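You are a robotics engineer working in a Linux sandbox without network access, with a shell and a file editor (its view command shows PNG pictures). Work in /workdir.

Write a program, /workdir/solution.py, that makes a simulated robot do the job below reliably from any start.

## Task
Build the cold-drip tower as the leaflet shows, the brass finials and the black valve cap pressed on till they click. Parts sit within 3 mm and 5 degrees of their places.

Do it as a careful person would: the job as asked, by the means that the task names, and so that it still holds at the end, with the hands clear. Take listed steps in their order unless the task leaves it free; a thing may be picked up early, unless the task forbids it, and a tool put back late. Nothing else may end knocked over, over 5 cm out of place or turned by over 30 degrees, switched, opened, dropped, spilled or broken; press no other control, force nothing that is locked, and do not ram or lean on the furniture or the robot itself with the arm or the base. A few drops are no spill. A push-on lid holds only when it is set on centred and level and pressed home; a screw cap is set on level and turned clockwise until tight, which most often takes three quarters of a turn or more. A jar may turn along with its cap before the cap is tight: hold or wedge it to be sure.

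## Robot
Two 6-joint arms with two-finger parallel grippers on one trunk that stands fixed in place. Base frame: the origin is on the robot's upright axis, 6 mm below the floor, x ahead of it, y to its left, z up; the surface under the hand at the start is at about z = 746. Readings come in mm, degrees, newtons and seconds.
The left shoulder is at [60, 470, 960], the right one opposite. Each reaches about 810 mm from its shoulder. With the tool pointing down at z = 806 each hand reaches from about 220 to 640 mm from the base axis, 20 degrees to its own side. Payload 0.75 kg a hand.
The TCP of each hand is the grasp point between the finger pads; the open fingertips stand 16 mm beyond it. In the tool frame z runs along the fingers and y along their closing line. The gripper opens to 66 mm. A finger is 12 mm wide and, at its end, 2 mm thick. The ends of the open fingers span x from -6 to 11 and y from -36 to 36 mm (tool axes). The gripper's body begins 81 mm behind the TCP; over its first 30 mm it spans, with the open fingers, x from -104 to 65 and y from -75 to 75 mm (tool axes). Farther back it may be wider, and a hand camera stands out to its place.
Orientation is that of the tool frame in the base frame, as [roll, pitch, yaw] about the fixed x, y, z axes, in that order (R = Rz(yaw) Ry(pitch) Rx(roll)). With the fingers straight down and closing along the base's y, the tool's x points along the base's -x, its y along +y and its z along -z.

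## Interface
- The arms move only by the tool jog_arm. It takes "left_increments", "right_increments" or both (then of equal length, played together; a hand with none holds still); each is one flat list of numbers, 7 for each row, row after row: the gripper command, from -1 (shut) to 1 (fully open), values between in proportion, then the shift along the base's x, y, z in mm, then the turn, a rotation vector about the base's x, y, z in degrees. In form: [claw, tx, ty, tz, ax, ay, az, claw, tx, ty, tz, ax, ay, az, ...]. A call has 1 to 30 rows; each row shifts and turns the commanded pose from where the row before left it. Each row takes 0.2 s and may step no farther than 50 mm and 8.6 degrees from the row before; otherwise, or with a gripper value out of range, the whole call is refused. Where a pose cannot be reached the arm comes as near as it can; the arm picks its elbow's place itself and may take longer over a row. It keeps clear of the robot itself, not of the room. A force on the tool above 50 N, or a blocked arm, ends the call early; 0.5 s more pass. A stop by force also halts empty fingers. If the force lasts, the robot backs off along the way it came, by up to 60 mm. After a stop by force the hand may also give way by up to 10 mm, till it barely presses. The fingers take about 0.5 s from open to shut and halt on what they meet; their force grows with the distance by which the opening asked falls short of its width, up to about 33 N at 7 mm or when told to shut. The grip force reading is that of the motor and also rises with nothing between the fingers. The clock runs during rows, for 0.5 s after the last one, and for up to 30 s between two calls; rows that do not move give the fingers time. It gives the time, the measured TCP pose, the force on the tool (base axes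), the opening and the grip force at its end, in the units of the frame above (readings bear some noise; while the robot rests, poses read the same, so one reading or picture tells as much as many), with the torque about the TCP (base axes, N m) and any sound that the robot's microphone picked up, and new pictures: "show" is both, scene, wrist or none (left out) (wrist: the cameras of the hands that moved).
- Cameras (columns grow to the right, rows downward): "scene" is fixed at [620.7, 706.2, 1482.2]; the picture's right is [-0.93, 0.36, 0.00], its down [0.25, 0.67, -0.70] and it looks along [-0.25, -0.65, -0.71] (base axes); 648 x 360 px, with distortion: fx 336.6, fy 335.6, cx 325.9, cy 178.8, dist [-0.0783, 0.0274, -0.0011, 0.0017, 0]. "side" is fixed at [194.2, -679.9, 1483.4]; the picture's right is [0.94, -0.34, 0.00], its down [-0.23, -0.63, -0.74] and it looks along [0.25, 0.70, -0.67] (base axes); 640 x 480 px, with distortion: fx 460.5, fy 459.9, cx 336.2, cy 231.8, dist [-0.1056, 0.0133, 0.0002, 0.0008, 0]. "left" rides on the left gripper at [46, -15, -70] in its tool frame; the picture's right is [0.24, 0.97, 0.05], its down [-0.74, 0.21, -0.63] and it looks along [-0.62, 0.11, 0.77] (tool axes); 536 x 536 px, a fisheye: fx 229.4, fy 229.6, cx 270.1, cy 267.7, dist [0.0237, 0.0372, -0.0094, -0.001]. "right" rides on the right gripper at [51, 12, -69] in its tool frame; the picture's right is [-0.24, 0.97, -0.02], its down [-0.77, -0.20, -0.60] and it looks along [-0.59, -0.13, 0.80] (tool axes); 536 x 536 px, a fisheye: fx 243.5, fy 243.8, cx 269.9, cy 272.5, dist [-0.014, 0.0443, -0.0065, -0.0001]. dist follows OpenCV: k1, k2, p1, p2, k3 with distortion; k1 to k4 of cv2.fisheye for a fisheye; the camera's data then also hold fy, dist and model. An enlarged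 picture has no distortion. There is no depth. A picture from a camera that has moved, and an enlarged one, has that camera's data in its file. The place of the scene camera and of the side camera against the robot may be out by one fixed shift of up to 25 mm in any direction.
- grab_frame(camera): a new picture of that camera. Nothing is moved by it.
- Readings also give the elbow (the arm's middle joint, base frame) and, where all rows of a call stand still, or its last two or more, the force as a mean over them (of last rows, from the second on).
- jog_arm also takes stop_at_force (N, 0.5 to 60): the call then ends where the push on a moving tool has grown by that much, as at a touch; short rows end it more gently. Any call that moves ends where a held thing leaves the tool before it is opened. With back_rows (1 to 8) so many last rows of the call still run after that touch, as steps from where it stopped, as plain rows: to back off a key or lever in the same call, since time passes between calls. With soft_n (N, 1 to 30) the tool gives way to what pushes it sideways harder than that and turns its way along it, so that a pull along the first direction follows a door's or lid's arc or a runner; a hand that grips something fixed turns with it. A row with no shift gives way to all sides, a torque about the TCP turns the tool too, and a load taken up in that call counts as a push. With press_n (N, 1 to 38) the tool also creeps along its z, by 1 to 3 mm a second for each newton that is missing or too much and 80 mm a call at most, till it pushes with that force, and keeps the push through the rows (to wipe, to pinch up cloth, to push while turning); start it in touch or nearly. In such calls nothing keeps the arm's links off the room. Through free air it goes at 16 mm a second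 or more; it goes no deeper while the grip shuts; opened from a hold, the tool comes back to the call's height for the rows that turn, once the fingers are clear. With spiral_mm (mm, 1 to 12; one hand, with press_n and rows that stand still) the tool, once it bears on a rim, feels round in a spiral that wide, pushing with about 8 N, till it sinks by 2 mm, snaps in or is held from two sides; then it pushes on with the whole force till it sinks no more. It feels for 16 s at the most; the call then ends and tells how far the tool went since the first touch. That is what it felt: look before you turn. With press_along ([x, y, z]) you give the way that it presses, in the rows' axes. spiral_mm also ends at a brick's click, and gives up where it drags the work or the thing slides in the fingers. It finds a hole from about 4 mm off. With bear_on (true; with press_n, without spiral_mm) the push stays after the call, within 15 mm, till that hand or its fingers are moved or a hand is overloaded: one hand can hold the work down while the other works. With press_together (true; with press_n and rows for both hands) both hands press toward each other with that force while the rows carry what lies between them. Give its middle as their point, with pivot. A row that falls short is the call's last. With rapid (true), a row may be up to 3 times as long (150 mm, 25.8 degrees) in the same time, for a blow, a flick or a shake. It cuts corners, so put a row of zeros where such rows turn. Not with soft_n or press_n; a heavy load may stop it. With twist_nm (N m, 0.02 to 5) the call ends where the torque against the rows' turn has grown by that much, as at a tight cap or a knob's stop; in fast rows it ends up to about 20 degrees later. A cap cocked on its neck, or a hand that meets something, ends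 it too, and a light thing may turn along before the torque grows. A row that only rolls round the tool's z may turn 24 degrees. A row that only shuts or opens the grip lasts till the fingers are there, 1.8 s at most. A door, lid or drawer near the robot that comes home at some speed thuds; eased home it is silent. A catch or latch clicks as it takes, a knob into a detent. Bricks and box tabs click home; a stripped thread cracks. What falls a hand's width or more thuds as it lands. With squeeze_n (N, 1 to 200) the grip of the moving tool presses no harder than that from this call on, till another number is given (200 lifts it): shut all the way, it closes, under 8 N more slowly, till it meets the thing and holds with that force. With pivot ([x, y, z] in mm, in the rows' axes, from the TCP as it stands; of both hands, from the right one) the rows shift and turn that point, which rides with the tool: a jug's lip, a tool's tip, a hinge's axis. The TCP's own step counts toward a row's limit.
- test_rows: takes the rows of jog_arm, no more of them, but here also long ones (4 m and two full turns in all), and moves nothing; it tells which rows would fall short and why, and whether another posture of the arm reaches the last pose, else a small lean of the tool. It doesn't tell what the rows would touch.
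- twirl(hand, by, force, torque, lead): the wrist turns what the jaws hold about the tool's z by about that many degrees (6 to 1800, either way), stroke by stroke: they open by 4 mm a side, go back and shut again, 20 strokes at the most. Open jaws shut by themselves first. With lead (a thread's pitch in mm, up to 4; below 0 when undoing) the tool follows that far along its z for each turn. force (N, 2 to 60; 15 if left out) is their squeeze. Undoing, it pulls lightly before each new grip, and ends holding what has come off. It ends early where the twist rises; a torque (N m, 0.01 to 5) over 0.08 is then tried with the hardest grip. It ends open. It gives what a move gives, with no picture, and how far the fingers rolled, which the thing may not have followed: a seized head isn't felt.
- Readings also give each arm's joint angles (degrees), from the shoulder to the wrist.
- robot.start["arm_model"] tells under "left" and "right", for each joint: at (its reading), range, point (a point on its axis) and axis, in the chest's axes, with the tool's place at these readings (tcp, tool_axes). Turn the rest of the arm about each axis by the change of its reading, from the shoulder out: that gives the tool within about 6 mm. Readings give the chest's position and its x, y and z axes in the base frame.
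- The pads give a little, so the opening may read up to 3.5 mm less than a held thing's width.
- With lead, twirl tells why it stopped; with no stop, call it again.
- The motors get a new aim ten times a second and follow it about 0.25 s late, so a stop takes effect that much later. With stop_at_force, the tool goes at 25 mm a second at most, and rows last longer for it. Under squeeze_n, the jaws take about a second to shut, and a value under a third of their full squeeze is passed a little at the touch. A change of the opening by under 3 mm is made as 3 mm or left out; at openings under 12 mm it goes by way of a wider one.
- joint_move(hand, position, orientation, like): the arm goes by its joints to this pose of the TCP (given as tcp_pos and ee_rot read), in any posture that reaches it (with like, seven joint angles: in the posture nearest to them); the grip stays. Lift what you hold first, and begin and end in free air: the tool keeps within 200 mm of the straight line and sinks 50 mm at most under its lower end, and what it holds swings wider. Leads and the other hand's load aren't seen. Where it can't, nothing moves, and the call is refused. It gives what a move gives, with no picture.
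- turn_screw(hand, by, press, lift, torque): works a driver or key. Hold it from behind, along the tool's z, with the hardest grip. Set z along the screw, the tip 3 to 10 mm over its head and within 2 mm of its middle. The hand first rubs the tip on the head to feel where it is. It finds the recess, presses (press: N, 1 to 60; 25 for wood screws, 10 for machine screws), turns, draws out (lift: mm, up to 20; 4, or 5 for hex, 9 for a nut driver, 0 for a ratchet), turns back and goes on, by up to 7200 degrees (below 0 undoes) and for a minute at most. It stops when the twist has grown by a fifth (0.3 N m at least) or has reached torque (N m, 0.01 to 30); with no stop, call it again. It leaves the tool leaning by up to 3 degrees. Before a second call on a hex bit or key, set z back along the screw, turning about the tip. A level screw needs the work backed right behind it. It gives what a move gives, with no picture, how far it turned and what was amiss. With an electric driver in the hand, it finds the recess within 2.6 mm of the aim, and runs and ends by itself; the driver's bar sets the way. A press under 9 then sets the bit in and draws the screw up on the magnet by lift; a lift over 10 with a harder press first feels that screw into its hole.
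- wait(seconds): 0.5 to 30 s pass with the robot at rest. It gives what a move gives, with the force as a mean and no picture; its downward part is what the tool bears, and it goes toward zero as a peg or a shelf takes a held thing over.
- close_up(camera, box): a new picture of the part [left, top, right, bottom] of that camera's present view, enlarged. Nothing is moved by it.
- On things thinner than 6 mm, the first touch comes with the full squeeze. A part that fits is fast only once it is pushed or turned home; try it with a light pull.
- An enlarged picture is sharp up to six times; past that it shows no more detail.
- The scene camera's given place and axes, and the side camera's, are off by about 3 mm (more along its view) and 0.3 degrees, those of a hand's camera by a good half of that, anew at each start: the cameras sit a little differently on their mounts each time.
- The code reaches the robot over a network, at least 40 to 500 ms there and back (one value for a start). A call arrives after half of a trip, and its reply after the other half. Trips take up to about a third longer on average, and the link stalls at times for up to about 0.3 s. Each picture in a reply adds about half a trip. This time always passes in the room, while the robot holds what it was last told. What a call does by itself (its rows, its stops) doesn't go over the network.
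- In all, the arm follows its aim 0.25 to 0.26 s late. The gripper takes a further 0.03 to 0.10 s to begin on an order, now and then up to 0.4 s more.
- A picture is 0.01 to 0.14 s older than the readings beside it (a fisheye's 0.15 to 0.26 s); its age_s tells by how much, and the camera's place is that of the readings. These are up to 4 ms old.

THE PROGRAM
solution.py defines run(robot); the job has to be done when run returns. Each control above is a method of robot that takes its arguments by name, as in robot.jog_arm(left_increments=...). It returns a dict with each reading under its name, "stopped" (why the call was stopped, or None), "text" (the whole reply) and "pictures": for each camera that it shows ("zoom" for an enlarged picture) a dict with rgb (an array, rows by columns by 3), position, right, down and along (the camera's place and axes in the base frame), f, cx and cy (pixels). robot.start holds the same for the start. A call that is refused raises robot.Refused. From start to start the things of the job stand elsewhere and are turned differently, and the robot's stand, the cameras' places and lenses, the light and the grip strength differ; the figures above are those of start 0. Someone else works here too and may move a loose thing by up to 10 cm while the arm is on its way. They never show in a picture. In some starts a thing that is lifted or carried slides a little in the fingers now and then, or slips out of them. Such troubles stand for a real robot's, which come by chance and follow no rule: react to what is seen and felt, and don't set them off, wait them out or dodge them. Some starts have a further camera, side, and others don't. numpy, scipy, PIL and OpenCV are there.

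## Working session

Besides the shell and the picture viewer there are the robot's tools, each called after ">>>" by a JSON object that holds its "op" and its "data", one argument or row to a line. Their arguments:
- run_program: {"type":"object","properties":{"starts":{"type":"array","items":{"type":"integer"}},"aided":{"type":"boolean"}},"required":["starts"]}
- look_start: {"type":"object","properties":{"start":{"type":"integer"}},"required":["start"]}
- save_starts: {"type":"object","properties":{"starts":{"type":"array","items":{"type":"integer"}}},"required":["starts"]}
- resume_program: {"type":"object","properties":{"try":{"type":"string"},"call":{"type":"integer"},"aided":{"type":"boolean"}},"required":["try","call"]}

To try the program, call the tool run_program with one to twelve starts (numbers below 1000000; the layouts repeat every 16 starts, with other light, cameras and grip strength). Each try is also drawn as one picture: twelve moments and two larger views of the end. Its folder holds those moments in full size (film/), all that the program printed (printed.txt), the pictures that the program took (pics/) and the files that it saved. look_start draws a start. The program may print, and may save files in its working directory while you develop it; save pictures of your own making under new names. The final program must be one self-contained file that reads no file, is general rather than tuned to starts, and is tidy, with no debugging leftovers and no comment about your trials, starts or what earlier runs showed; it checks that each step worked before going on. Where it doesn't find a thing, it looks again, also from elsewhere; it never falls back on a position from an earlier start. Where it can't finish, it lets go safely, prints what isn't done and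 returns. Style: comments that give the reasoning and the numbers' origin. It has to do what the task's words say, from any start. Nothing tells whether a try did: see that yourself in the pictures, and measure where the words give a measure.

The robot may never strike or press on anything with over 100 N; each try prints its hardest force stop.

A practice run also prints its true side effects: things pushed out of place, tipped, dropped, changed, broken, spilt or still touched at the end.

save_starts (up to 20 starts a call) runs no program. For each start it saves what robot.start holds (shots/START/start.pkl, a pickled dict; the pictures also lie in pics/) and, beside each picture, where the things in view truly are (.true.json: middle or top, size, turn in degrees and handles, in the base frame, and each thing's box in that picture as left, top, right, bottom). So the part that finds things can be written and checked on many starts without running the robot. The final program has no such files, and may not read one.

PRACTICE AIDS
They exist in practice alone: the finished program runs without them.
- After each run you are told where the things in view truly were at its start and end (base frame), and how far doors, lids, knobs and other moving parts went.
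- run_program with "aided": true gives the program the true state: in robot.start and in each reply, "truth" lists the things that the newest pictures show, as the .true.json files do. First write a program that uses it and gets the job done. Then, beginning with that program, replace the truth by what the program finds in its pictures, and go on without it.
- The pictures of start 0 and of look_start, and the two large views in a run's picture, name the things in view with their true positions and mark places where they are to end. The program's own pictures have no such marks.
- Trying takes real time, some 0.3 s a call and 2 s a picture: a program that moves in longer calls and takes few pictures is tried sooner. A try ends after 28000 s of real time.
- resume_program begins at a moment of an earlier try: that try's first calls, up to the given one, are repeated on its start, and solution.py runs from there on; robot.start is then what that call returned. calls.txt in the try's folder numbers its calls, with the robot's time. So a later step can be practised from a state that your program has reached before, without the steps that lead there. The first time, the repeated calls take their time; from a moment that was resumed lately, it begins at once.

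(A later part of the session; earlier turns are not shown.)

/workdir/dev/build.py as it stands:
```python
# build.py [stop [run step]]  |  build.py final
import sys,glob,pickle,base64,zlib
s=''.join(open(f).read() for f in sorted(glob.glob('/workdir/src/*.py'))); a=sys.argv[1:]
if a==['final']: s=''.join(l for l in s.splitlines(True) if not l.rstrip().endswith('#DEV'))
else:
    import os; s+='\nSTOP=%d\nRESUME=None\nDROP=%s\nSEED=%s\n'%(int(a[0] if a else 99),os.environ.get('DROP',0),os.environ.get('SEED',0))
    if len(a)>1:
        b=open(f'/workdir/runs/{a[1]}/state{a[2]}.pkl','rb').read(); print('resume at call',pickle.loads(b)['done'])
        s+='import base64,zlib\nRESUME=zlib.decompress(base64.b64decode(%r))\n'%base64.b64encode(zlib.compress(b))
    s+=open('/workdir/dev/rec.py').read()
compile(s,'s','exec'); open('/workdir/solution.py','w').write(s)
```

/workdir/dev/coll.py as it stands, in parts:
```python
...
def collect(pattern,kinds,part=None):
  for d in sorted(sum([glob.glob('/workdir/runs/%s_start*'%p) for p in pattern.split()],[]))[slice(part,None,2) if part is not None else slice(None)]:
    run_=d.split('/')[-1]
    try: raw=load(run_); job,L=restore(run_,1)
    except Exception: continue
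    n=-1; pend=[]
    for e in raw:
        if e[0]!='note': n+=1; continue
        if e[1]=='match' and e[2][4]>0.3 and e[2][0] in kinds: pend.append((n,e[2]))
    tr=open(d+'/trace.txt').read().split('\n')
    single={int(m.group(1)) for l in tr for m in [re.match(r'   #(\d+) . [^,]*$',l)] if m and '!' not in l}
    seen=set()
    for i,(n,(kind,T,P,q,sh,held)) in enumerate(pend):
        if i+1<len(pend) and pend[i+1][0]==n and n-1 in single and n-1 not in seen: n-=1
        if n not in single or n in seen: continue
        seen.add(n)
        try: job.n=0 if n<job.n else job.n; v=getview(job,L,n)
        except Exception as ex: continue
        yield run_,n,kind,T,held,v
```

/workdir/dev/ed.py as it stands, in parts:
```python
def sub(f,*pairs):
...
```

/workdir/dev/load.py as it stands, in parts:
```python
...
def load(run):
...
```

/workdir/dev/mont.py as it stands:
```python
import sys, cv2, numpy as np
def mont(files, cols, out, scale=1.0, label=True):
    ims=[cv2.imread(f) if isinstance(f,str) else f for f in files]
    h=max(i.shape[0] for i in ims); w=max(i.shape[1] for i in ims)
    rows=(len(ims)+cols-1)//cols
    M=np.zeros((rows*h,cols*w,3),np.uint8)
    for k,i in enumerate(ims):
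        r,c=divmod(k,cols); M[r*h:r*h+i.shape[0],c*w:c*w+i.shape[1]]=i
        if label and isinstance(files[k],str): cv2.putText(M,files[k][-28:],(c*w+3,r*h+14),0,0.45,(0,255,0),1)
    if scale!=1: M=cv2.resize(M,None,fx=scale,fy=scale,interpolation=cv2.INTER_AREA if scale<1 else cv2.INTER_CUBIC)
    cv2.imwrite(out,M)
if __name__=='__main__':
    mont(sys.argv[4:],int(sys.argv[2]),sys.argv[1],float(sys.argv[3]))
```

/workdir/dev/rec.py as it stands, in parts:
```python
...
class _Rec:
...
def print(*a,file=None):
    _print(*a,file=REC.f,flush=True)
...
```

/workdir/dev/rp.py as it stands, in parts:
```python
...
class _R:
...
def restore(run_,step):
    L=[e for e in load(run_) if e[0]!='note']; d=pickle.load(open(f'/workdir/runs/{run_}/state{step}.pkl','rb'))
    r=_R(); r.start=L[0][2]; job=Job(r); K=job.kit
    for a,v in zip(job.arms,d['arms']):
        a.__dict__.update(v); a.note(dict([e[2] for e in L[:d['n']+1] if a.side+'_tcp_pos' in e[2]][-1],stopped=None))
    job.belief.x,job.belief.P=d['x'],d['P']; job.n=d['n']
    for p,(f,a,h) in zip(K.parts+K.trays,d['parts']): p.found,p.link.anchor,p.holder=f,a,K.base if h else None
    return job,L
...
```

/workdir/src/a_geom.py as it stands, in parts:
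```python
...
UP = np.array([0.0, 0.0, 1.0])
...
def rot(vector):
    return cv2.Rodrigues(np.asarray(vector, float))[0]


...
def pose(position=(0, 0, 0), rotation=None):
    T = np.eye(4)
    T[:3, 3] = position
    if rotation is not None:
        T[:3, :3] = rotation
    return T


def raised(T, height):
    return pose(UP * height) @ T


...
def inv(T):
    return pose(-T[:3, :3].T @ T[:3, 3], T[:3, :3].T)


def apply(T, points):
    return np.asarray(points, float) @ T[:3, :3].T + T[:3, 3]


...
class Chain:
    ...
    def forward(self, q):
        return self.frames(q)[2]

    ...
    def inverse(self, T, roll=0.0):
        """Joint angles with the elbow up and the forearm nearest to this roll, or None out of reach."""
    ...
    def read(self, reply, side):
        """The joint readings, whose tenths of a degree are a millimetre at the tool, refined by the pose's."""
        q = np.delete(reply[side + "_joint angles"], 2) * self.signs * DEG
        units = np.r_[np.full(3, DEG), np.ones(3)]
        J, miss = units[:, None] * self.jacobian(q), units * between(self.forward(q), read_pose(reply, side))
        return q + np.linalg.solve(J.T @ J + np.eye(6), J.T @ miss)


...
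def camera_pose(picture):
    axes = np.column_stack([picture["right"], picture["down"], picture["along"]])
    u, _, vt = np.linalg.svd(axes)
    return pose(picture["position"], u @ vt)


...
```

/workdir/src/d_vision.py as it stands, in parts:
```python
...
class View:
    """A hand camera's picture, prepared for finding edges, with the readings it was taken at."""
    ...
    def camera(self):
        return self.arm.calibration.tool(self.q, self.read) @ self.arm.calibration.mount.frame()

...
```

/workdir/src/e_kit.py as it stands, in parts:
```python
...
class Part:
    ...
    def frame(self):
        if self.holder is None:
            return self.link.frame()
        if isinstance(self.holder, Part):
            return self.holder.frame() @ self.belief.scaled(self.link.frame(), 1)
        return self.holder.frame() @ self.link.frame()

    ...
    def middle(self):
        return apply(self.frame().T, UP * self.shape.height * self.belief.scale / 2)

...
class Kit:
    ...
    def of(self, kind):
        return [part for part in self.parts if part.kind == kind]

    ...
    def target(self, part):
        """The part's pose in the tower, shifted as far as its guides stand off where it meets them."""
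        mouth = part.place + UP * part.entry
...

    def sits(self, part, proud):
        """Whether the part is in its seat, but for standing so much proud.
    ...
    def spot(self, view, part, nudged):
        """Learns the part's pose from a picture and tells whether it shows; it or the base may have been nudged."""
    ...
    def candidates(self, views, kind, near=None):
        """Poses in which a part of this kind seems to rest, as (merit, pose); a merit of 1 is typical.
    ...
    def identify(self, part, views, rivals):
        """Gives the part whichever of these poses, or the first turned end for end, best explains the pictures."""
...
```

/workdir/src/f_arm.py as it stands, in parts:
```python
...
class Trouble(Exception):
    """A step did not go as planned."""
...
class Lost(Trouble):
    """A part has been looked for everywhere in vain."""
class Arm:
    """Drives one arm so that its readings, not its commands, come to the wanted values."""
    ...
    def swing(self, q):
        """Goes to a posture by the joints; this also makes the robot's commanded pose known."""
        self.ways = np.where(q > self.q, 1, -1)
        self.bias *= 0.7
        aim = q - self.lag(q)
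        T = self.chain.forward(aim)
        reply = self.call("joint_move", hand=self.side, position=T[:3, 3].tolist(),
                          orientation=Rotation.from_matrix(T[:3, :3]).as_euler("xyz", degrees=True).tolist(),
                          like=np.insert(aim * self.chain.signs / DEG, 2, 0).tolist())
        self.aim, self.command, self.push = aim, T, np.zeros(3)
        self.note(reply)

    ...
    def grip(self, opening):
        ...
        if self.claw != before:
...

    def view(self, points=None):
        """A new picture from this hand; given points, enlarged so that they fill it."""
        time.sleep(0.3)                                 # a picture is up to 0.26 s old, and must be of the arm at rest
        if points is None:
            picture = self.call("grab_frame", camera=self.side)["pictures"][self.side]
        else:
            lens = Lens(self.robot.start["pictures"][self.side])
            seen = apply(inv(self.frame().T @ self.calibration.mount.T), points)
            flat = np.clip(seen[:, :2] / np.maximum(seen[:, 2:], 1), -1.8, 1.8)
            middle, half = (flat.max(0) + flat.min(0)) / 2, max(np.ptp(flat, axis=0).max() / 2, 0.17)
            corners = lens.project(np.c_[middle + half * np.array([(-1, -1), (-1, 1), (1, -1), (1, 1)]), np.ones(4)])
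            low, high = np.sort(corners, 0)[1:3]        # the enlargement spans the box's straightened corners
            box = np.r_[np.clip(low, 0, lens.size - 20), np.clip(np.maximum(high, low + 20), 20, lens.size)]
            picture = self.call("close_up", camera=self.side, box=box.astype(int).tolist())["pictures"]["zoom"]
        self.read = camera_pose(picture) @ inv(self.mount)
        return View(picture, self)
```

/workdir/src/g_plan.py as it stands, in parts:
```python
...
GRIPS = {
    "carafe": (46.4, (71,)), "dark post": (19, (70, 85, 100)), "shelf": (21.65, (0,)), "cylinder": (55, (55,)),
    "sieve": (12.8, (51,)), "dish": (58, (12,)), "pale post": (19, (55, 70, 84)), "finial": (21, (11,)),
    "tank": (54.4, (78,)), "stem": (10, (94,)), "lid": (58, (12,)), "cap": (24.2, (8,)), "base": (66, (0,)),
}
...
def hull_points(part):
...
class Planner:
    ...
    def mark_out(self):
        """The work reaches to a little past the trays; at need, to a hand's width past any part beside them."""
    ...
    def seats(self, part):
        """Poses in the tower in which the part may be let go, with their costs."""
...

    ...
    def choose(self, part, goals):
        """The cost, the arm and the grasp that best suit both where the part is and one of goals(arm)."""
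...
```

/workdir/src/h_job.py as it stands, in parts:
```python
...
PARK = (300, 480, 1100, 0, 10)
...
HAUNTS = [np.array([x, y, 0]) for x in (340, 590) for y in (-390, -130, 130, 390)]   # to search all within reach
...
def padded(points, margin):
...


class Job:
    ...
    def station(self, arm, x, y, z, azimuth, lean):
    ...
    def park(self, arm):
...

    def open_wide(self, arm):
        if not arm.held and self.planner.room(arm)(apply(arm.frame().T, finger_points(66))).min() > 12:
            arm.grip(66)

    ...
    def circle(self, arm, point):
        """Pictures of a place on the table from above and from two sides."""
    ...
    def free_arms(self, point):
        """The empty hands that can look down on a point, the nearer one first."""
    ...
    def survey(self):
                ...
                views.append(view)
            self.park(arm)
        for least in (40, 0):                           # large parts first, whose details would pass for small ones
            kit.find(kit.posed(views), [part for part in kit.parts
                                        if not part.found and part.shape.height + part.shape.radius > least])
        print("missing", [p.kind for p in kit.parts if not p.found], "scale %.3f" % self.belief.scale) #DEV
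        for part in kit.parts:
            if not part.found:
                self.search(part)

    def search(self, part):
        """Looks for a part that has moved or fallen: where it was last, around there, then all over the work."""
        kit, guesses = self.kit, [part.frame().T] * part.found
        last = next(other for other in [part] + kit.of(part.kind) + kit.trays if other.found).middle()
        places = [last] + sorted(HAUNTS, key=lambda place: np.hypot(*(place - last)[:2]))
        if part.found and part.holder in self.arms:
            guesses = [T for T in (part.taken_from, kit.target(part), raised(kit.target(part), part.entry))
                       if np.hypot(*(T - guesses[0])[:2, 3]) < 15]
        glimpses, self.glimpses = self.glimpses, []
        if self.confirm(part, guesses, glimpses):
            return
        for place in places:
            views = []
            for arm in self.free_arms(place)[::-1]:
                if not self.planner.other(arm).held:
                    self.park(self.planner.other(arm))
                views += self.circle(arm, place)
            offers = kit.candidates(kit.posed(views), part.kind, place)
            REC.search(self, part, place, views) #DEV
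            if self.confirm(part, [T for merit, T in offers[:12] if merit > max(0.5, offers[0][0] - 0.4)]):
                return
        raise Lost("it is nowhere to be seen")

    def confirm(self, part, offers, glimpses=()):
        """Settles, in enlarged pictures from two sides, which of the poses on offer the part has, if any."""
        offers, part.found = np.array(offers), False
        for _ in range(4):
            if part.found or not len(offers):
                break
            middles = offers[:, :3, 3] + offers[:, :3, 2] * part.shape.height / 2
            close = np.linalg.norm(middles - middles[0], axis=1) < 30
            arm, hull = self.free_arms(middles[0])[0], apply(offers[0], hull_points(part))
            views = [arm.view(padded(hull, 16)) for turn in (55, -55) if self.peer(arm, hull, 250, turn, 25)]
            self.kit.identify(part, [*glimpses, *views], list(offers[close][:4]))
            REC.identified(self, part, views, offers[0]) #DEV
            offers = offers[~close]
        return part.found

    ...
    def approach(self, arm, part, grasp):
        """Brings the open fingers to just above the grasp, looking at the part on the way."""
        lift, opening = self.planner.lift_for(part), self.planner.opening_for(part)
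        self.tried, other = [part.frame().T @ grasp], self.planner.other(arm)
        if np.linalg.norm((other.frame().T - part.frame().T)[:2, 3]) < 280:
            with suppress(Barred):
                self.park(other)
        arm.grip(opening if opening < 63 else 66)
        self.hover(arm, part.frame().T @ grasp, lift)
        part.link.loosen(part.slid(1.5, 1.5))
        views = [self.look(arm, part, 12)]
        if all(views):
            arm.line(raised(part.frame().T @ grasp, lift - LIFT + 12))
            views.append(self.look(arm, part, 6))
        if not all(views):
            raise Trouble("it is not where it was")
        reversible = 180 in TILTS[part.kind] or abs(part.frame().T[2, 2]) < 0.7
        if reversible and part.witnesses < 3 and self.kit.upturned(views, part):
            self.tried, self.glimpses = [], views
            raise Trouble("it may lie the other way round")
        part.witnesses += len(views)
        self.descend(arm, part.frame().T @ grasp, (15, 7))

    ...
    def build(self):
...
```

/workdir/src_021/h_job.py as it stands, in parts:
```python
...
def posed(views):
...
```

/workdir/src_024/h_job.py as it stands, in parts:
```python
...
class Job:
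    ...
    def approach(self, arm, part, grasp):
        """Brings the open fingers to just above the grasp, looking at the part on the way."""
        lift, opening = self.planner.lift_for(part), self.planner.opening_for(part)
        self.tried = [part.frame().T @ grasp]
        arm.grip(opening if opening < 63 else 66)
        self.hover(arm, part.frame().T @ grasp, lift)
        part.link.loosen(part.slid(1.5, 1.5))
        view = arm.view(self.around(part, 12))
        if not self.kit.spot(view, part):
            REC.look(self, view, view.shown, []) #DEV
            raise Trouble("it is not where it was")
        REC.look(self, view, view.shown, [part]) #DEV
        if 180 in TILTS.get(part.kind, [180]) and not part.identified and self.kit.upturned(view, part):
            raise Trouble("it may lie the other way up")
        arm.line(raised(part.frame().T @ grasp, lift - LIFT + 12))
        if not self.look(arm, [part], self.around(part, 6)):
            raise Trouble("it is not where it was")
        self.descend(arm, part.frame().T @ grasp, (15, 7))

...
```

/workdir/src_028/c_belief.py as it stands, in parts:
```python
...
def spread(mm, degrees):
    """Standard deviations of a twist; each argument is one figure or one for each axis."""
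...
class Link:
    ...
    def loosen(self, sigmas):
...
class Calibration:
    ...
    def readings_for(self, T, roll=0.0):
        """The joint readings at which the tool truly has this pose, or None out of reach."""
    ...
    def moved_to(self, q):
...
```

```bash
cd /workdir; cut -c1-60 runs/029_start102/calls.txt | awk '{print $1,$2,$3,$4,$5}' | sed -n 60,200p | awk '{printf "%s | ", $0}' | sed 's/jog_arm/j/g; s/joint_move/J/g; s/close_up/Z/g; s/grab_frame/G/g' | cut -c1-1500; echo; ls runs/029_start102/pics | grep png | tr '\n' ' ' | sed 's/.png//g' | cut -c1-1200
```

```text
60 136.1 s J  | 61 139.0 s J  | 62 140.1 s J  | 63 141.3 s J  | 64 142.6 s J  | 65 143.1 s Z  | 66 145.4 s J  | 67 147.9 s J  | 68 148.5 s Z  | 69 150.8 s J  | 70 153.0 s J  | 71 153.5 s Z  | 72 155.9 s j  | 73 156.4 s Z  | 74 159.3 s j  | 75 161.2 s j  | 76 163.6 s j  | 77 165.3 s j  | 78 168.8 s j  | 79 169.4 s Z  | 80 173.7 s J  | 81 176.3 s j  | 82 181.0 s j  | 83 183.4 s j  | 84 183.9 s Z  | 85 184.9 s Z  | 86 187.7 s j  | 87 188.2 s Z  | 88 189.2 s Z  | 89 191.2 s j  | 90 192.9 s j  | 91 195.1 s j  | 92 197.0 s j  | 93 198.8 s j  | 94 200.7 s j  | 95 202.6 s j  | 96 204.4 s j  | 97 206.5 s j  | 98 208.1 s j  | 99 209.9 s j  | 100 212.4 s j  | 101 215.9 s j  | 102 217.7 s j  | 103 218.3 s Z  | 104 219.2 s Z  | 105 221.5 s J  | 106 223.5 s J  | 107 225.1 s J  | 108 226.4 s J  | 109 231.7 s J  | 110 237.9 s J  | 111 239.2 s J  | 112 240.3 s J  | 113 243.2 s J  | 114 244.6 s J  | 115 245.6 s J  | 116 248.5 s J  | 117 253.3 s J  | 118 253.9 s Z  | 119 256.1 s J  | 120 257.1 s J  | 121 259.7 s J  | 122 260.9 s J  | 123 262.2 s J  | 124 263.2 s J  | 125 264.2 s J  | 126 268.0 s J  | 127 268.9 s J  | 128 270.4 s J  | 129 270.9 s Z  | 130 274.4 s J  | 131 275.4 s J  | 132 278.3 s J  | 133 279.3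 s J  | 134 280.4 s J  | 135 280.9 s Z  | 136 283.0 s J  | 137 284.2 s J  | 138 286.9 s J  | 139 288.0 s J  | 140 289.2 s J  | 141 289.8 s Z  | 142 294.9 s j  | 143 298.2 s J  | 144 308.3 s J  | 145 310.4 s J  | 146 312.1 s J  | 147 312.6 s Z  | 148 316.7 s J  | 149 318.1 s J  | 150 320.9 

000_left 000_right 000_scene 000_side 007_left 010_left 012_left 014_left 017_left 019_right 022_right 024_right 027_right 029_right 032_left 034_left 037_left 041_right 043_right 046_right 050_zoom 052_zoom 072_zoom 084_zoom 087_zoom 091_zoom 093_zoom 101_zoom 107_zoom 108_zoom 110_zoom 111_zoom 129_zoom 130_zoom 162_zoom 179_zoom 185_zoom 192_zoom 207_zoom 213_zoom 215_zoom 217_zoom 220_zoom 222_zoom 224_zoom 226_zoom 228_zoom 231_zoom 
```

```bash
cd /workdir && cat > dev/p.sh <<'E'
# sh dev/p.sh RUN cols scale picnos... -> out/m.png from raw pics
r=$1; c=$2; s=$3; shift 3; f=""; for n in "$@"; do f="$f $(ls runs/$r/pics/$(printf %03d $n)_*.png | head -1)"; done; python3 dev/mont.py out/m.png $c $s $f
E
sh dev/p.sh 029_start102 5 0.55 101 107 108 110 111 129 130 162 179 185 192 207 213 215 217
```

```text
(no output)
```

View /workdir/out/m.png

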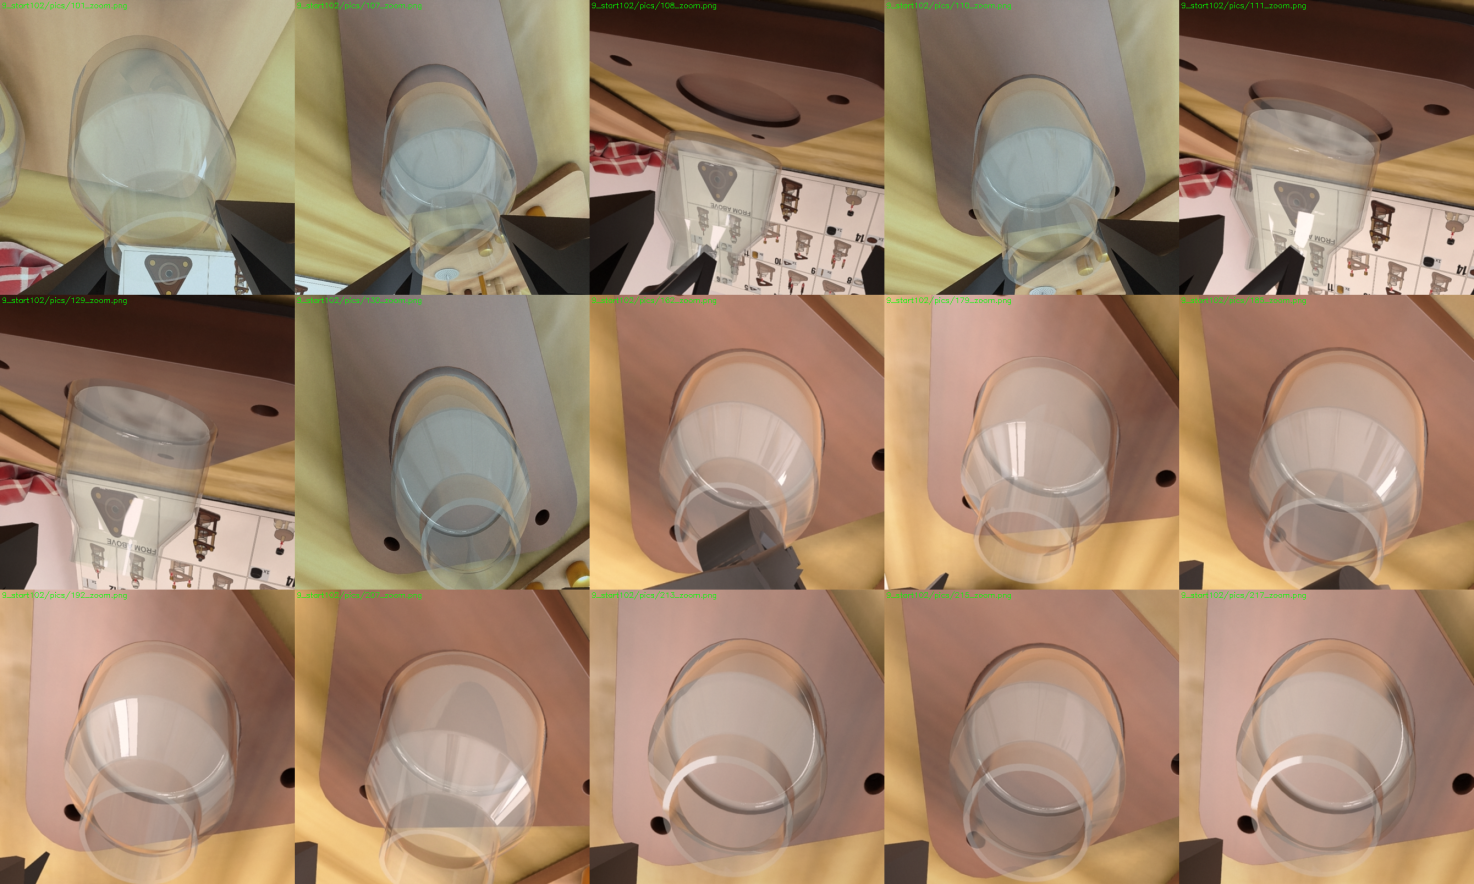

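```bash
cd /workdir && cp solution.py dev/final_029.py && python3 dev/build.py 2 && sed -n 100,104p runs/029_start102/calls.txt | cut -c1-200; cat runs/029_start102/pics/213_zoom.json | tr -d ' \n' | cut -c1-500
```

```text
100 212.4 s jog_arm
101 215.9 s jog_arm
102 217.7 s jog_arm
103 218.3 s close_up
104 219.2 s close_up
{"position":[448.4,101.0,990.4],"right":[0.9972,-0.0137,-0.0734],"down":[0.0505,-0.6006,0.798],"along":[-0.055,-0.7995,-0.5982],"f":801.4,"cx":326.0,"cy":721.6,"age_s":0.209}
```

>>> {"op": "run_program", "data": {
  "starts": [102],
  "aided": true
}}

```text
start 102: the program ran to its end; ended at 220 s after 108 calls; force stops 0; side effects: none; picture: runs/030_start102/film.png
truly, at the start (base frame, mm): drip tower base middle [494.0, -70.0, 751.0], turned -116.0 degrees; dark post middle [701.0, 340.0, 814.0], turned 19.0 degrees; pale post middle [618.0, 354.0, 816.0], turned -115.0 degrees; dark post middle [687.0, 284.0, 814.0], turned -89.0 degrees; pale post middle [616.0, 286.0, 816.0], turned -175.0 degrees; dark post middle [674.0, 228.0, 814.0], turned -118.0 degrees; pale post middle [597.0, 258.0, 816.0], turned 36.0 degrees; tower shelf middle [486.0, 312.0, 773.0], turned -98.0 degrees; tower shelf middle [326.0, -379.0, 773.0], turned 138.0 degrees; drip carafe middle [522.0, -272.0, 796.0], turned 46.0 degrees; grounds cylinder middle [432.0, -246.0, 792.0], turned -170.0 degrees; drip sieve middle [619.0, 134.0, 785.0], turned -116.0 degrees; shower dish middle [356.0, -162.0, 764.0], turned 118.0 degrees; water tank middle [517.0, -376.0, 799.0], turned -6.0 degrees; valve stem middle [591.0, 199.0, 802.0], turned 160.0 degrees; tank lid middle [432.0, -489.0, 764.0], turned 14.0 degrees
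truly, at the end (base frame, mm): drip tower base middle [441.0, 2.0, 751.0], turned -113.0 degrees; dark post middle [701.0, 340.0, 814.0], turned 19.0 degrees; pale post middle [618.0, 354.0, 816.0], turned -115.0 degrees; dark post middle [687.0, 284.0, 814.0], turned -89.0 degrees; pale post middle [616.0, 286.0, 816.0], turned -175.0 degrees; dark post middle [674.0, 228.0, 814.0], turned -118.0 degrees; pale post middle [597.0, 258.0, 816.0], turned 36.0 degrees; tower shelf middle [486.0, 312.0, 773.0], turned -98.0 degrees; tower shelf middle [326.0, -379.0, 773.0], turned 138.0 degrees; drip carafe middle [426.0, 9.0, 800.0], turned 75.0 degrees; grounds cylinder middle [432.0, -246.0, 792.0], turned -170.0 degrees; drip sieve middle [619.0, 134.0, 785.0], turned -116.0 degrees; shower dish middle [356.0, -162.0, 764.0], turned 118.0 degrees; water tank middle [517.0, -376.0, 799.0], turned -6.0 degrees; valve stem middle [591.0, 199.0, 802.0], turned 160.0 degrees; tank lid middle [432.0, -489.0, 764.0], turned 14.0 degrees
n16 tank lid 497.8/-299.6 ater tank 395.6/-218.0
step 2 real 318
```

```bash
cd /workdir && awk '/== step 1 /,0' runs/030_start102/trace.txt | cut -c1-130 | tail -22; cat > dev/t72.py <<'E'
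exec(open('/workdir/dev/rp.py').read())
import json,glob
from PIL import Image
np.set_printoptions(precision=1,suppress=True)
def pic(run_,n):
    f=glob.glob('/workdir/runs/%s/pics/%03d_*.png'%(run_,n))[0]; p=json.load(open(f[:-3]+'json')); p['rgb']=np.array(Image.open(f).convert('RGB')); return p
def viewof(a,p):
    a.read=camera_pose(p)@inv(a.mount); a.q=a.chain.inverse(a.read); a.opening=66; a.calibration.moved_to(a.q); return View(p,a)
if __name__=='__main__':
  _R.offer=lambda s,T,p,m,l: print('   ',T[2,2].round(),p,'q%.2f'%m.quality,l*[1,100,100])
  for ns in ((162,),(179,185),(213,215),(217,220),(228,231)):
    job,L=restore('030_start102',2); K=job.kit; a=job.arms[0]; part=K.parts[1]
    b=job.arms[1]; b.read=job.station(b,*PARK); b.q=b.chain.inverse(b.read)
    views=[viewof(a,pic('029_start102',n)) for n in ns]
    part.found=False; K.base.link.loosen(spread((4,4,0),(0,0,4)))
    for v in views: K.spot(v,K.base,None)
    T=K.target(part); K.identify(part,views,[T]); print(ns,part.found,(inv(T)@part.frame().T)[:3,3],part.frame().T[:3,2],K.sits(part,0))
E
python3 dev/t72.py
```

```text
== step 1 call 72
carafe right lean 25 cost 0.7 inf
   #74 r cara q65 s100 u0 d0.8
   #76 r cara q65 s100 u1 d0.3
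  at grasp [-0.2  0.3  0.4]
  opening 47.0 of 48.5
   #82 r cara q57 s87 u0 d0.2
   #87 r base q55 s80 u0 d0.3, cara q54 s87 u0 d0.2
   #88 l base q79 s88 u0 d1.3, cara q42 s79 u3 d0.4
  miss [-2.  -1.  28.5] tilt [-0.1  0.3]
   #90 r base q65 s78 u0 d0.2, cara q60 s88 u0 d0.1
   #91 l base q66 s80 u0 d0.2, cara q50 s81 u2 d0.3
  near [-0.8 -0.9  1.2]
  near [2.2 1.3 4.5]
  near [0.3 0.7 4. ]
  down 0 [-0.   0.2 -0. ] [-1.3 -1.4  1.3]
  down 0 [0.8 1.1 1. ] [-0.5 -0.9 -0.7]
  in [ 0.7  0.1 -0.1] [ 3.5  4.5 -1.9]
   #106 l base q69 s77 u0 d0.1, cara q40 s81 u0 d0.9
   #107 r base q73 s79 u0 d0.3, cara q53 s89 u1 d0.2
  left at [0.8 0.6 0.  0.1 0.1 0. ]
== step 2 call 107
    1.0 False q0.44 [85.9 50.3 41.8]
    1.0 True q0.46 [59.9 44.  36.1]
    -1.0 False q0.23 [-18.   24.4  23.9]
    -1.0 True q0.31 [-1.8 29.4 22.5]
(162,) True [ 0.7  1.  -0.3] [-0.  0.  1.] True
    1.0 False q0.56 [106.5  61.1  59.7]
    1.0 False q0.60 [130.6  64.2  62.2]
    1.0 True q0.55 [102.   59.7  57.2]
    1.0 True q0.59 [128.7  63.6  61.8]
    -1.0 False q0.24 [-2.5 28.9 25.3]
    -1.0 False q0.09 [-56.8   9.6   5.9]
    -1.0 True q0.24 [-18.9  22.9  15.6]
    -1.0 True q0.10 [-44.3  10.6   6.2]
(179, 185) True [ 0.2  0.9 -0.2] [-0.  0.  1.] True
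    1.0 False q0.59 [183.9  64.1  61.9]
    1.0 False q0.62 [196.5  67.   63.6]
    1.0 True q0.60 [92.  48.1 44.4]
    1.0 True q0.62 [196.1  66.9  63.5]
    -1.0 False q0.18 [-34.9  17.6  11.5]
    -1.0 False q0.14 [-37.4  16.5  11.1]
    -1.0 True q0.27 [-36.6  21.5  19.4]
    -1.0 True q0.18 [-35.5  17.6  12.2]
(213, 215) True [ 0.1  0.7 -0.1] [-0.  0.  1.] True
    1.0 False q0.59 [179.   63.5  61.9]
    1.0 False q0.61 [196.1  67.8  64.5]
    1.0 True q0.61 [98.1 48.6 44.9]
    1.0 True q0.62 [197.2  67.8  64.4]
    -1.0 False q0.23 [-32.4  17.7  17. ]
    -1.0 False q0.18 [-45.1  14.2  10.3]
    -1.0 True q0.26 [-33.4  22.   19.6]
    -1.0 True q0.17 [-41.   15.9  12. ]
(217, 220) True [-0.1  0.8 -0.2] [ 0. -0.  1.] True
    1.0 False q0.64 [201.6  68.   64.6]
    1.0 False q0.59 [171.6  62.7  61.7]
    1.0 True q0.65 [132.2  55.2  53.7]
    1.0 True q0.58 [172.5  62.9  61.9]
    -1.0 False q0.22 [-17.8  24.2  18.9]
    -1.0 False q0.12 [-46.   12.5   7.2]
    -1.0 True q0.35 [-10.3  26.9  18.5]
    -1.0 True q0.18 [-27.4  21.3  19. ]
(228, 231) True [ 0.1  0.9 -0.2] [-0.  0.  1.] True
```

```bash
cd /workdir && cat > dev/t73.py <<'E'
__name__='x'; exec(open('/workdir/dev/t72.py').read())
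_R.offer=lambda *a:0
job,L=restore('030_start102',2); K=job.kit; a=job.arms[0]; part=K.parts[1]; P=job.planner
for n in (129,130,162,179,185,192,207,213,215,217,220,222,224,226,228,231):
    p=pic('029_start102',n); print(n,np.round(p['position']),np.round(p['along'],2),end='; ')
views=[viewof(a,pic('029_start102',n)) for n in (213,215)]
part.found=False; K.base.link.loosen(spread((4,4,0),(0,0,4)))
for v in views: K.spot(v,K.base,None)
T=K.target(part); K.identify(part,views,[T]); P.mark_out()
t=time.time(); print('\n',P.choose(part,lambda arm:P.seats(part))[0],time.time()-t)
E
python3 dev/t73.py; sed -n 150,200p runs/029_start102/calls.txt | awk '{printf "%s %s %s| ",$1,$2,substr($4,1,3)}'; sh dev/p.sh 029_start102 5 0.5 220 222 224 226 228 231
```

```text
129 [242. 153. 831.] [ 0.9 -0.4  0.2]; 130 [372. -32. 939.] [ 0.7  0.6 -0.4]; 162 [ 234.   -1. 1103.] [ 0.8  0.2 -0.6]; 179 [ 480.  204. 1019.] [-0.1 -0.9 -0.3]; 185 [ 267.    1. 1021.] [ 0.8  0.2 -0.6]; 192 [ 465.  160. 1019.] [-0.1 -0.9 -0.5]; 207 [233. -54. 986.] [ 0.8  0.4 -0.4]; 213 [448. 101. 990.] [-0.1 -0.8 -0.6]; 215 [329.   3. 994.] [ 0.7  0.2 -0.7]; 217 [447. 102. 991.] [-0.1 -0.8 -0.6]; 220 [329.   4. 995.] [ 0.7  0.2 -0.7]; 222 [448. 103. 992.] [-0.1 -0.8 -0.6]; 224 [330.   4. 994.] [ 0.7  0.2 -0.7]; 226 [448. 103. 991.] [-0.1 -0.8 -0.6]; 228 [330.   4. 994.] [ 0.7  0.2 -0.7]; 231 [448. 102. 991.] [-0.1 -0.8 -0.6]; 
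 0.7102819978254737 0.016641855239868164
150 320.9 joi| 151 322.1 joi| 152 322.7 clo| 153 327.2 joi| 154 327.8 clo| 155 330.8 joi| 156 331.4 clo| 157 335.9 joi| 158 336.4 clo| 159 339.5 joi| 160 340.0 clo| 161 344.5 joi| 162 345.0 clo| 163 348.0 joi| 164 348.6 clo| 165 353.1 joi| 166 353.6 clo| 167 356.6 joi| 168 357.1 clo| 169 361.3 joi| 170 362.4 joi| 
```

View /workdir/runs/029_start102/film.png

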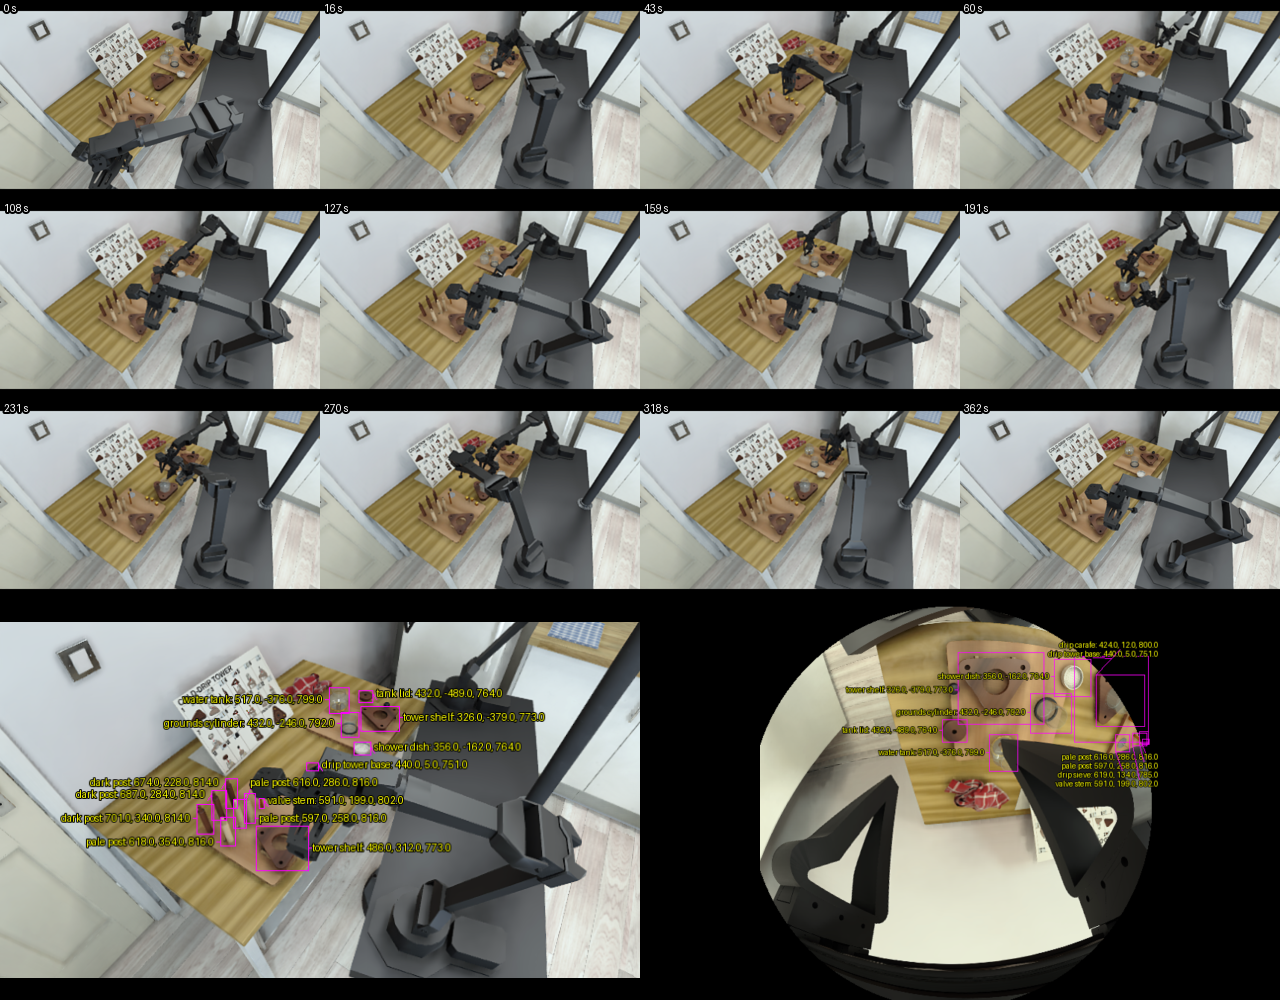

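```bash
cd /workdir && cat > dev/t73.py <<'E'
__name__='x'; exec(open('/workdir/dev/t72.py').read())
_R.offer=lambda *a:0
np.set_printoptions(precision=2,suppress=True)
job,L=restore('030_start102',2); K=job.kit; a=job.arms[0]; part=K.parts[1]; P=job.planner
views=[viewof(a,pic('029_start102',n)) for n in (213,215)]
part.found=False; K.base.link.loosen(spread((4,4,0),(0,0,4)))
for v in views: K.spot(v,K.base,None)
T=K.target(part); K.identify(part,views,[T]); T=part.frame().T
for n in (162,179,185,192,207,213,215,228,231):
    p=pic('029_start102',n); v=viewof(a,p); o=[np.array([(268-p['cx'])/p['f'],(268-p['cy'])/p['f'],268/p['f']])]
    for U in (T,T@pose(UP*82,rot([0,np.pi,0]))):
        seen=apply(inv(v.camera().T),padded(apply(U,hull_points(part)),16)); flat=seen[:,:2]/seen[:,2:]
        o.append(np.r_[(flat.max(0)+flat.min(0))/2,np.ptp(flat,axis=0).max()/2])
    print(n,*o)
E
python3 dev/t73.py
```

```text
162 [-0.05 -0.59  0.22] [-0.05 -0.57  0.22] [-0.06 -0.52  0.22]
179 [-0.08 -0.61  0.29] [-0.06 -0.58  0.29] [-0.08 -0.52  0.27]
185 [-0.07 -0.54  0.27] [-0.07 -0.5   0.29] [-0.09 -0.45  0.27]
192 [-0.07 -0.55  0.27] [-0.07 -0.52  0.29] [-0.08 -0.46  0.28]
207 [-0.08 -0.51  0.26] [-0.07 -0.45  0.28] [-0.09 -0.4   0.26]
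213 [-0.07 -0.57  0.33] [-0.07 -0.55  0.36] [-0.09 -0.49  0.37]
215 [-0.06 -0.56  0.33] [-0.06 -0.52  0.35] [-0.09 -0.47  0.35]
228 [-0.07 -0.56  0.33] [-0.07 -0.53  0.35] [-0.09 -0.48  0.36]
231 [-0.07 -0.55  0.33] [-0.07 -0.53  0.36] [-0.09 -0.48  0.36]
```

```bash
cd /workdir && cat > dev/shadow.py <<'E'
# shadow.py RUN : replays a final-build run offline from its pictures (motions ideal); trace -> out/shadow.txt, overlays -> out/sh/
__name__='x'; exec(open('/workdir/dev/t72.py').read())
import shutil,traceback
run_=sys.argv[1]; st=int(run_.split('start')[1])
start=pickle.load(open('/workdir/shots/%d/start.pkl'%st,'rb'))
NS=sorted({int(f.split('/')[-1].split('_')[0]) for f in glob.glob('/workdir/runs/%s/pics/*.png'%run_)}-{0})
shutil.rmtree('/workdir/runs/sh',1); os.makedirs('/workdir/runs/sh'); os.chdir('/workdir/runs/sh')
STOP,RESUME,DROP,SEED=99,None,0,0
exec(open('/workdir/dev/rec.py').read())
r=_R(); r.start=start; REC=_Rec(r); REC.f=open('trace.txt','w')
def _at(s,q): s.q=s.aim=np.array(q); s.read=s.command=s.chain.forward(q); s.calibration.moved_to(s.q)
def _line(s,T,pace=6,push=None):
    q=s.calibration.readings_for(T,s.q[3])
    if q is None: raise Trouble('out of reach')
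    _at(s,q); s.clicks+=push is not None and push[2]<-11 and s.claw==-1
def _grip(s,o): s.claw=float(np.clip(o/33-1,-1,1)); s.opening=min(o,66) or GRIPS[job.kit.parts[REC.step].kind][0]*job.belief.scale-1
def _view(s,points=None):
    if not NS: raise SystemExit
    REC.n=NS.pop(0); p=pic(run_,REC.n); T=camera_pose(p)@inv(s.mount); d=np.linalg.norm((T-s.read)[:3,3])
    if d>25: print('   (pose differs by %.0f)'%d)
    _at(s,s.chain.inverse(T,s.q[3])); s.read=T; return View(p,s)
Arm.swing=Arm.glide=_at; Arm.line=_line; Arm.grip=_grip; Arm.view=_view
job=Job(r)
try: job.build(); print(job.undone)
except SystemExit: pass
except Exception: print(traceback.format_exc()[-700:])
E
```

```text
(no output)
```

>>> {"op": "save_starts", "data": {
  "starts": [102]
}}

```text
shots/102: start.pkl, pics/000_scene.true.json, pics/000_right.true.json, pics/000_left.true.json, pics/000_side.true.json
```

```bash
cd /workdir && timeout 550 python3 dev/shadow.py 029_start102; cut -c1-140 runs/sh/trace.txt | grep -v towed | head -70
```

```text
missing [] scale 1.047
== step 0 call 46
shift [-70.  60.   0.]
   #50 r base q87 s80 u0 d1.2
   #52 r base q89 s72 u0 d0.3
   #72 r base q86 s85 u15 d18.7
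shift [-10.   0.   0.]
   #84 l base q84 s51 u1 d1.2
  route shortfall 0.32 [-12.  50.]
   #87 r base q81 s100 u2 d0.9
== step 1 call 87
carafe right lean 25 cost 0.7 inf
   #91 r cara q66 s100 u0 d1.6
   #93 r cara q65 s100 u0 d0.2
  at grasp [ 0.  0. -0.]
  opening 47.5 of 48.5
   #101 r cara q58 s88 u1 d1.7
   #107 r base q57 s80 u0 d0.1, cara q54 s88 u0 d0.2
   #108 l base q80 s89 u1 d1.6, cara q43 s77 u2 d0.4
  miss [-1.6 -1.8 28.1] tilt [-0.3  0.4]
   #110 r base q63 s77 u0 d0.2, cara q58 s88 u0 d0.1
   #111 l base q66 s81 u0 d0.1, cara q49 s79 u1 d0.2
  near [ 0.  -0.   2.5]
  down 0 [ 0. -0. -0.] [ 0.5 -0.2  0.4]
  down 0 [-0. -0.  0.] [ 0.5 -0.2  0.4]
  in [-0. -0.  0.] [ 0.5 -0.2  0.4]
   #129 l base q68 s77 u0 d0.1, cara q47 s76 u14 d11.9
   #130 r base q70 s79 u1 d0.3, cara q21 s85 u0 d0.3!
  left at [  0.4   0.7 -11.9  -0.    0.4   0. ]
TROUBLE carafe it sits off its place 130
   (pose differs by 112)
   (pose differs by 68)
   offer [422.5  17.3 746.2] [ 0. -0.  1.] 63/53 13/12 58/50 13/11 20/14 9/8 50/31
   #178 l cara q76 s20 u10 d3.5
   #179 l cara q49 s30 u0 d0.9
  found [421.2  14.8 805.8] [-0.  0. -1.]
carafe None None cost inf inf
TROUBLE carafe no hand can take it and put it in 179
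   (pose differs by 63)
  route shortfall 0.36 [ -9. -11.]
   (pose differs by 65)
   offer [421.2  14.8 805.8] [-0.  0. -1.] 59/58 59/52 23/19 21/17 34/28 12/10
   #191 l cara q42 s30 u2 d1.9
   #192 l cara q53 s39 u0 d0.3
  found [421.5  13.1 804. ] [-0.   0.1 -1. ]
carafe None None cost inf inf
TROUBLE carafe no hand can take it and put it in 192
['carafe (no hand can take it and put it in)', 'dark post', 'dark post', 'dark post', 'shelf', 'cylinder', 'sieve', 'dish', 'pale post', 'pa
```

```bash
cd /workdir && cat > /tmp/e.py <<'E'
exec(open('dev/ed.py').read())
sub('src/h_job.py',
 ('    def search(self, part):','    def confirm('),
 '''    def search(self, part, afresh=False):
        """Looks for a part that has moved or fallen: where it was last, around there, then all over the work.

        Afresh, its last pose may have been a mistake, and has to compete with whatever else is found there.
        """
        kit, was = self.kit, [part.frame().T] * part.found
        last = next(other for other in [part] + kit.of(part.kind) + kit.trays if other.found).middle()
        seats = [kit.target(part), raised(kit.target(part), part.entry), part.taken_from]
        seats = [T for T, U in product(seats, was) if T is not None and np.hypot(*(T - U)[:2, 3]) < 15]
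        was = [] if part.holder in self.arms else was
        trusted, doubted = ([], was) if afresh else (was, [])
        glimpses, self.glimpses = self.glimpses, []
        if self.confirm(part, trusted + seats, glimpses):
            return
        for place in [last] + sorted(HAUNTS, key=lambda place: np.hypot(*(place - last)[:2])):
            views = []
            for arm in self.free_arms(place)[::-1]:
                if not self.planner.other(arm).held:
                    self.park(self.planner.other(arm))
                views += self.circle(arm, place)
            offers = kit.candidates(kit.posed(views), part.kind, place)
            offers = [T for merit, T in offers[:12] if merit > max(0.5, offers[0][0] - 0.4)]
            REC.search(self, part, place, views) #DEV
            if self.confirm(part, offers[:1] + doubted * (place is last) + offers[1:]):
                return
        raise Lost("it is nowhere to be seen")

''',
 '''            views = [arm.view(padded(hull, 16)) for turn''','''            self.make_way(arm, middles[0])
            views = [arm.view(padded(hull, 16)) for turn''',
 '''    def open_wide(self, arm):''','''    def make_way(self, arm, point):
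        """Parks the other hand if it is empty and would crowd this one at the point."""
        other = self.planner.other(arm)
        if not other.held and np.hypot(*(other.frame().T[:3, 3] - point)[:2]) < 280:
            with suppress(Barred):
                self.park(other)

    def open_wide(self, arm):''',
 ('        self.tried, other = [part.frame().T @ grasp]','        arm.grip(opening if opening < 63 else 66)'),
 '''        self.tried = [part.frame().T @ grasp]
        self.make_way(arm, part.middle())
''',
 '''            self.search(part)
            if np.linalg.norm(part.middle() - before) < 8:''','''            self.search(part, afresh)
            if np.linalg.norm(part.middle() - before) < 8:''')
E
python3 /tmp/e.py && timeout 550 python3 dev/shadow.py 029_start102; cut -c1-140 runs/sh/trace.txt | sed -n '/TROUBLE/,$p' | head -8
```

```text
TROUBLE carafe it sits off its place 130
   (pose differs by 112)
   (pose differs by 68)
   offer [422.5  17.3 746.2] [ 0. -0.  1.] 27/21 13/12 39/37 23/19 50/42 60/59 48/39 61/60 41/36 54/50 51/42 61/59 31/22 14/12 40/31 50/48
   #178 l cara q42 s86 u0 d0.2
   #179 l cara q55 s84 u0 d0.1
  found [421.2  17.6 758.7] [ 0. -0.  1.]
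   (pose differs by 173)
```

```bash
cd /workdir && ls runs/029_start100/film | tr '\n' ' '; cat > dev/ends.py <<'E'
# ends.py RUNNO: montage of the last side-on zoom + last film frames
import sys,glob,cv2,numpy as np
ims=[]
for d in sorted(glob.glob('/workdir/runs/%s_start*'%sys.argv[1])):
    im=cv2.imread(d+'/film.png')[622:982,:640]
    im=im.copy(); cv2.putText(im,d.split('_')[-1],(5,20),0,.7,(0,255,0),2); ims.append(im)
while len(ims)%3: ims.append(ims[0]*0)
cv2.imwrite('/workdir/out/m.png',cv2.resize(np.vstack([np.hstack(ims[i:i+3]) for i in range(0,len(ims),3)]),None,fx=.8,fy=.8,interpolation=cv2.INTER_AREA))
E
python3 -c "
import cv2,glob
print([cv2.imread(f).shape for f in sorted(glob.glob('/workdir/runs/029_start100/film/*'))[-2:] if f[-3:] in('png','jpg')])"
```

```text
00_0s.png 01_43s.png 02_118s.png 03_170s.png 04_267s.png 05_371s.png 06_570s.png 07_783s.png 08_966s.png 09_1128s.png 10_1392s.png 11_1583s.png [(400, 640, 3), (400, 640, 3)]
```

```bash
cd /workdir && cat > dev/ends.py <<'E'
# ends.py RUNNO: per run, the last film frame (enlarged middle) and the last zoom picture
import sys,glob,cv2,numpy as np
ims=[]
for d in sorted(glob.glob('/workdir/runs/%s_start*'%sys.argv[1])):
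    im=cv2.imread(sorted(glob.glob(d+'/film/*.png'))[-1])
    cv2.putText(im,d.split('_')[-1],(5,20),0,.7,(0,255,0),2); ims.append(im)
while len(ims)%3: ims.append(ims[0]*0)
cv2.imwrite('/workdir/out/m.png',np.vstack([np.hstack(ims[i:i+3]) for i in range(0,len(ims),3)]))
E
python3 dev/ends.py 029
```

```text
(no output)
```

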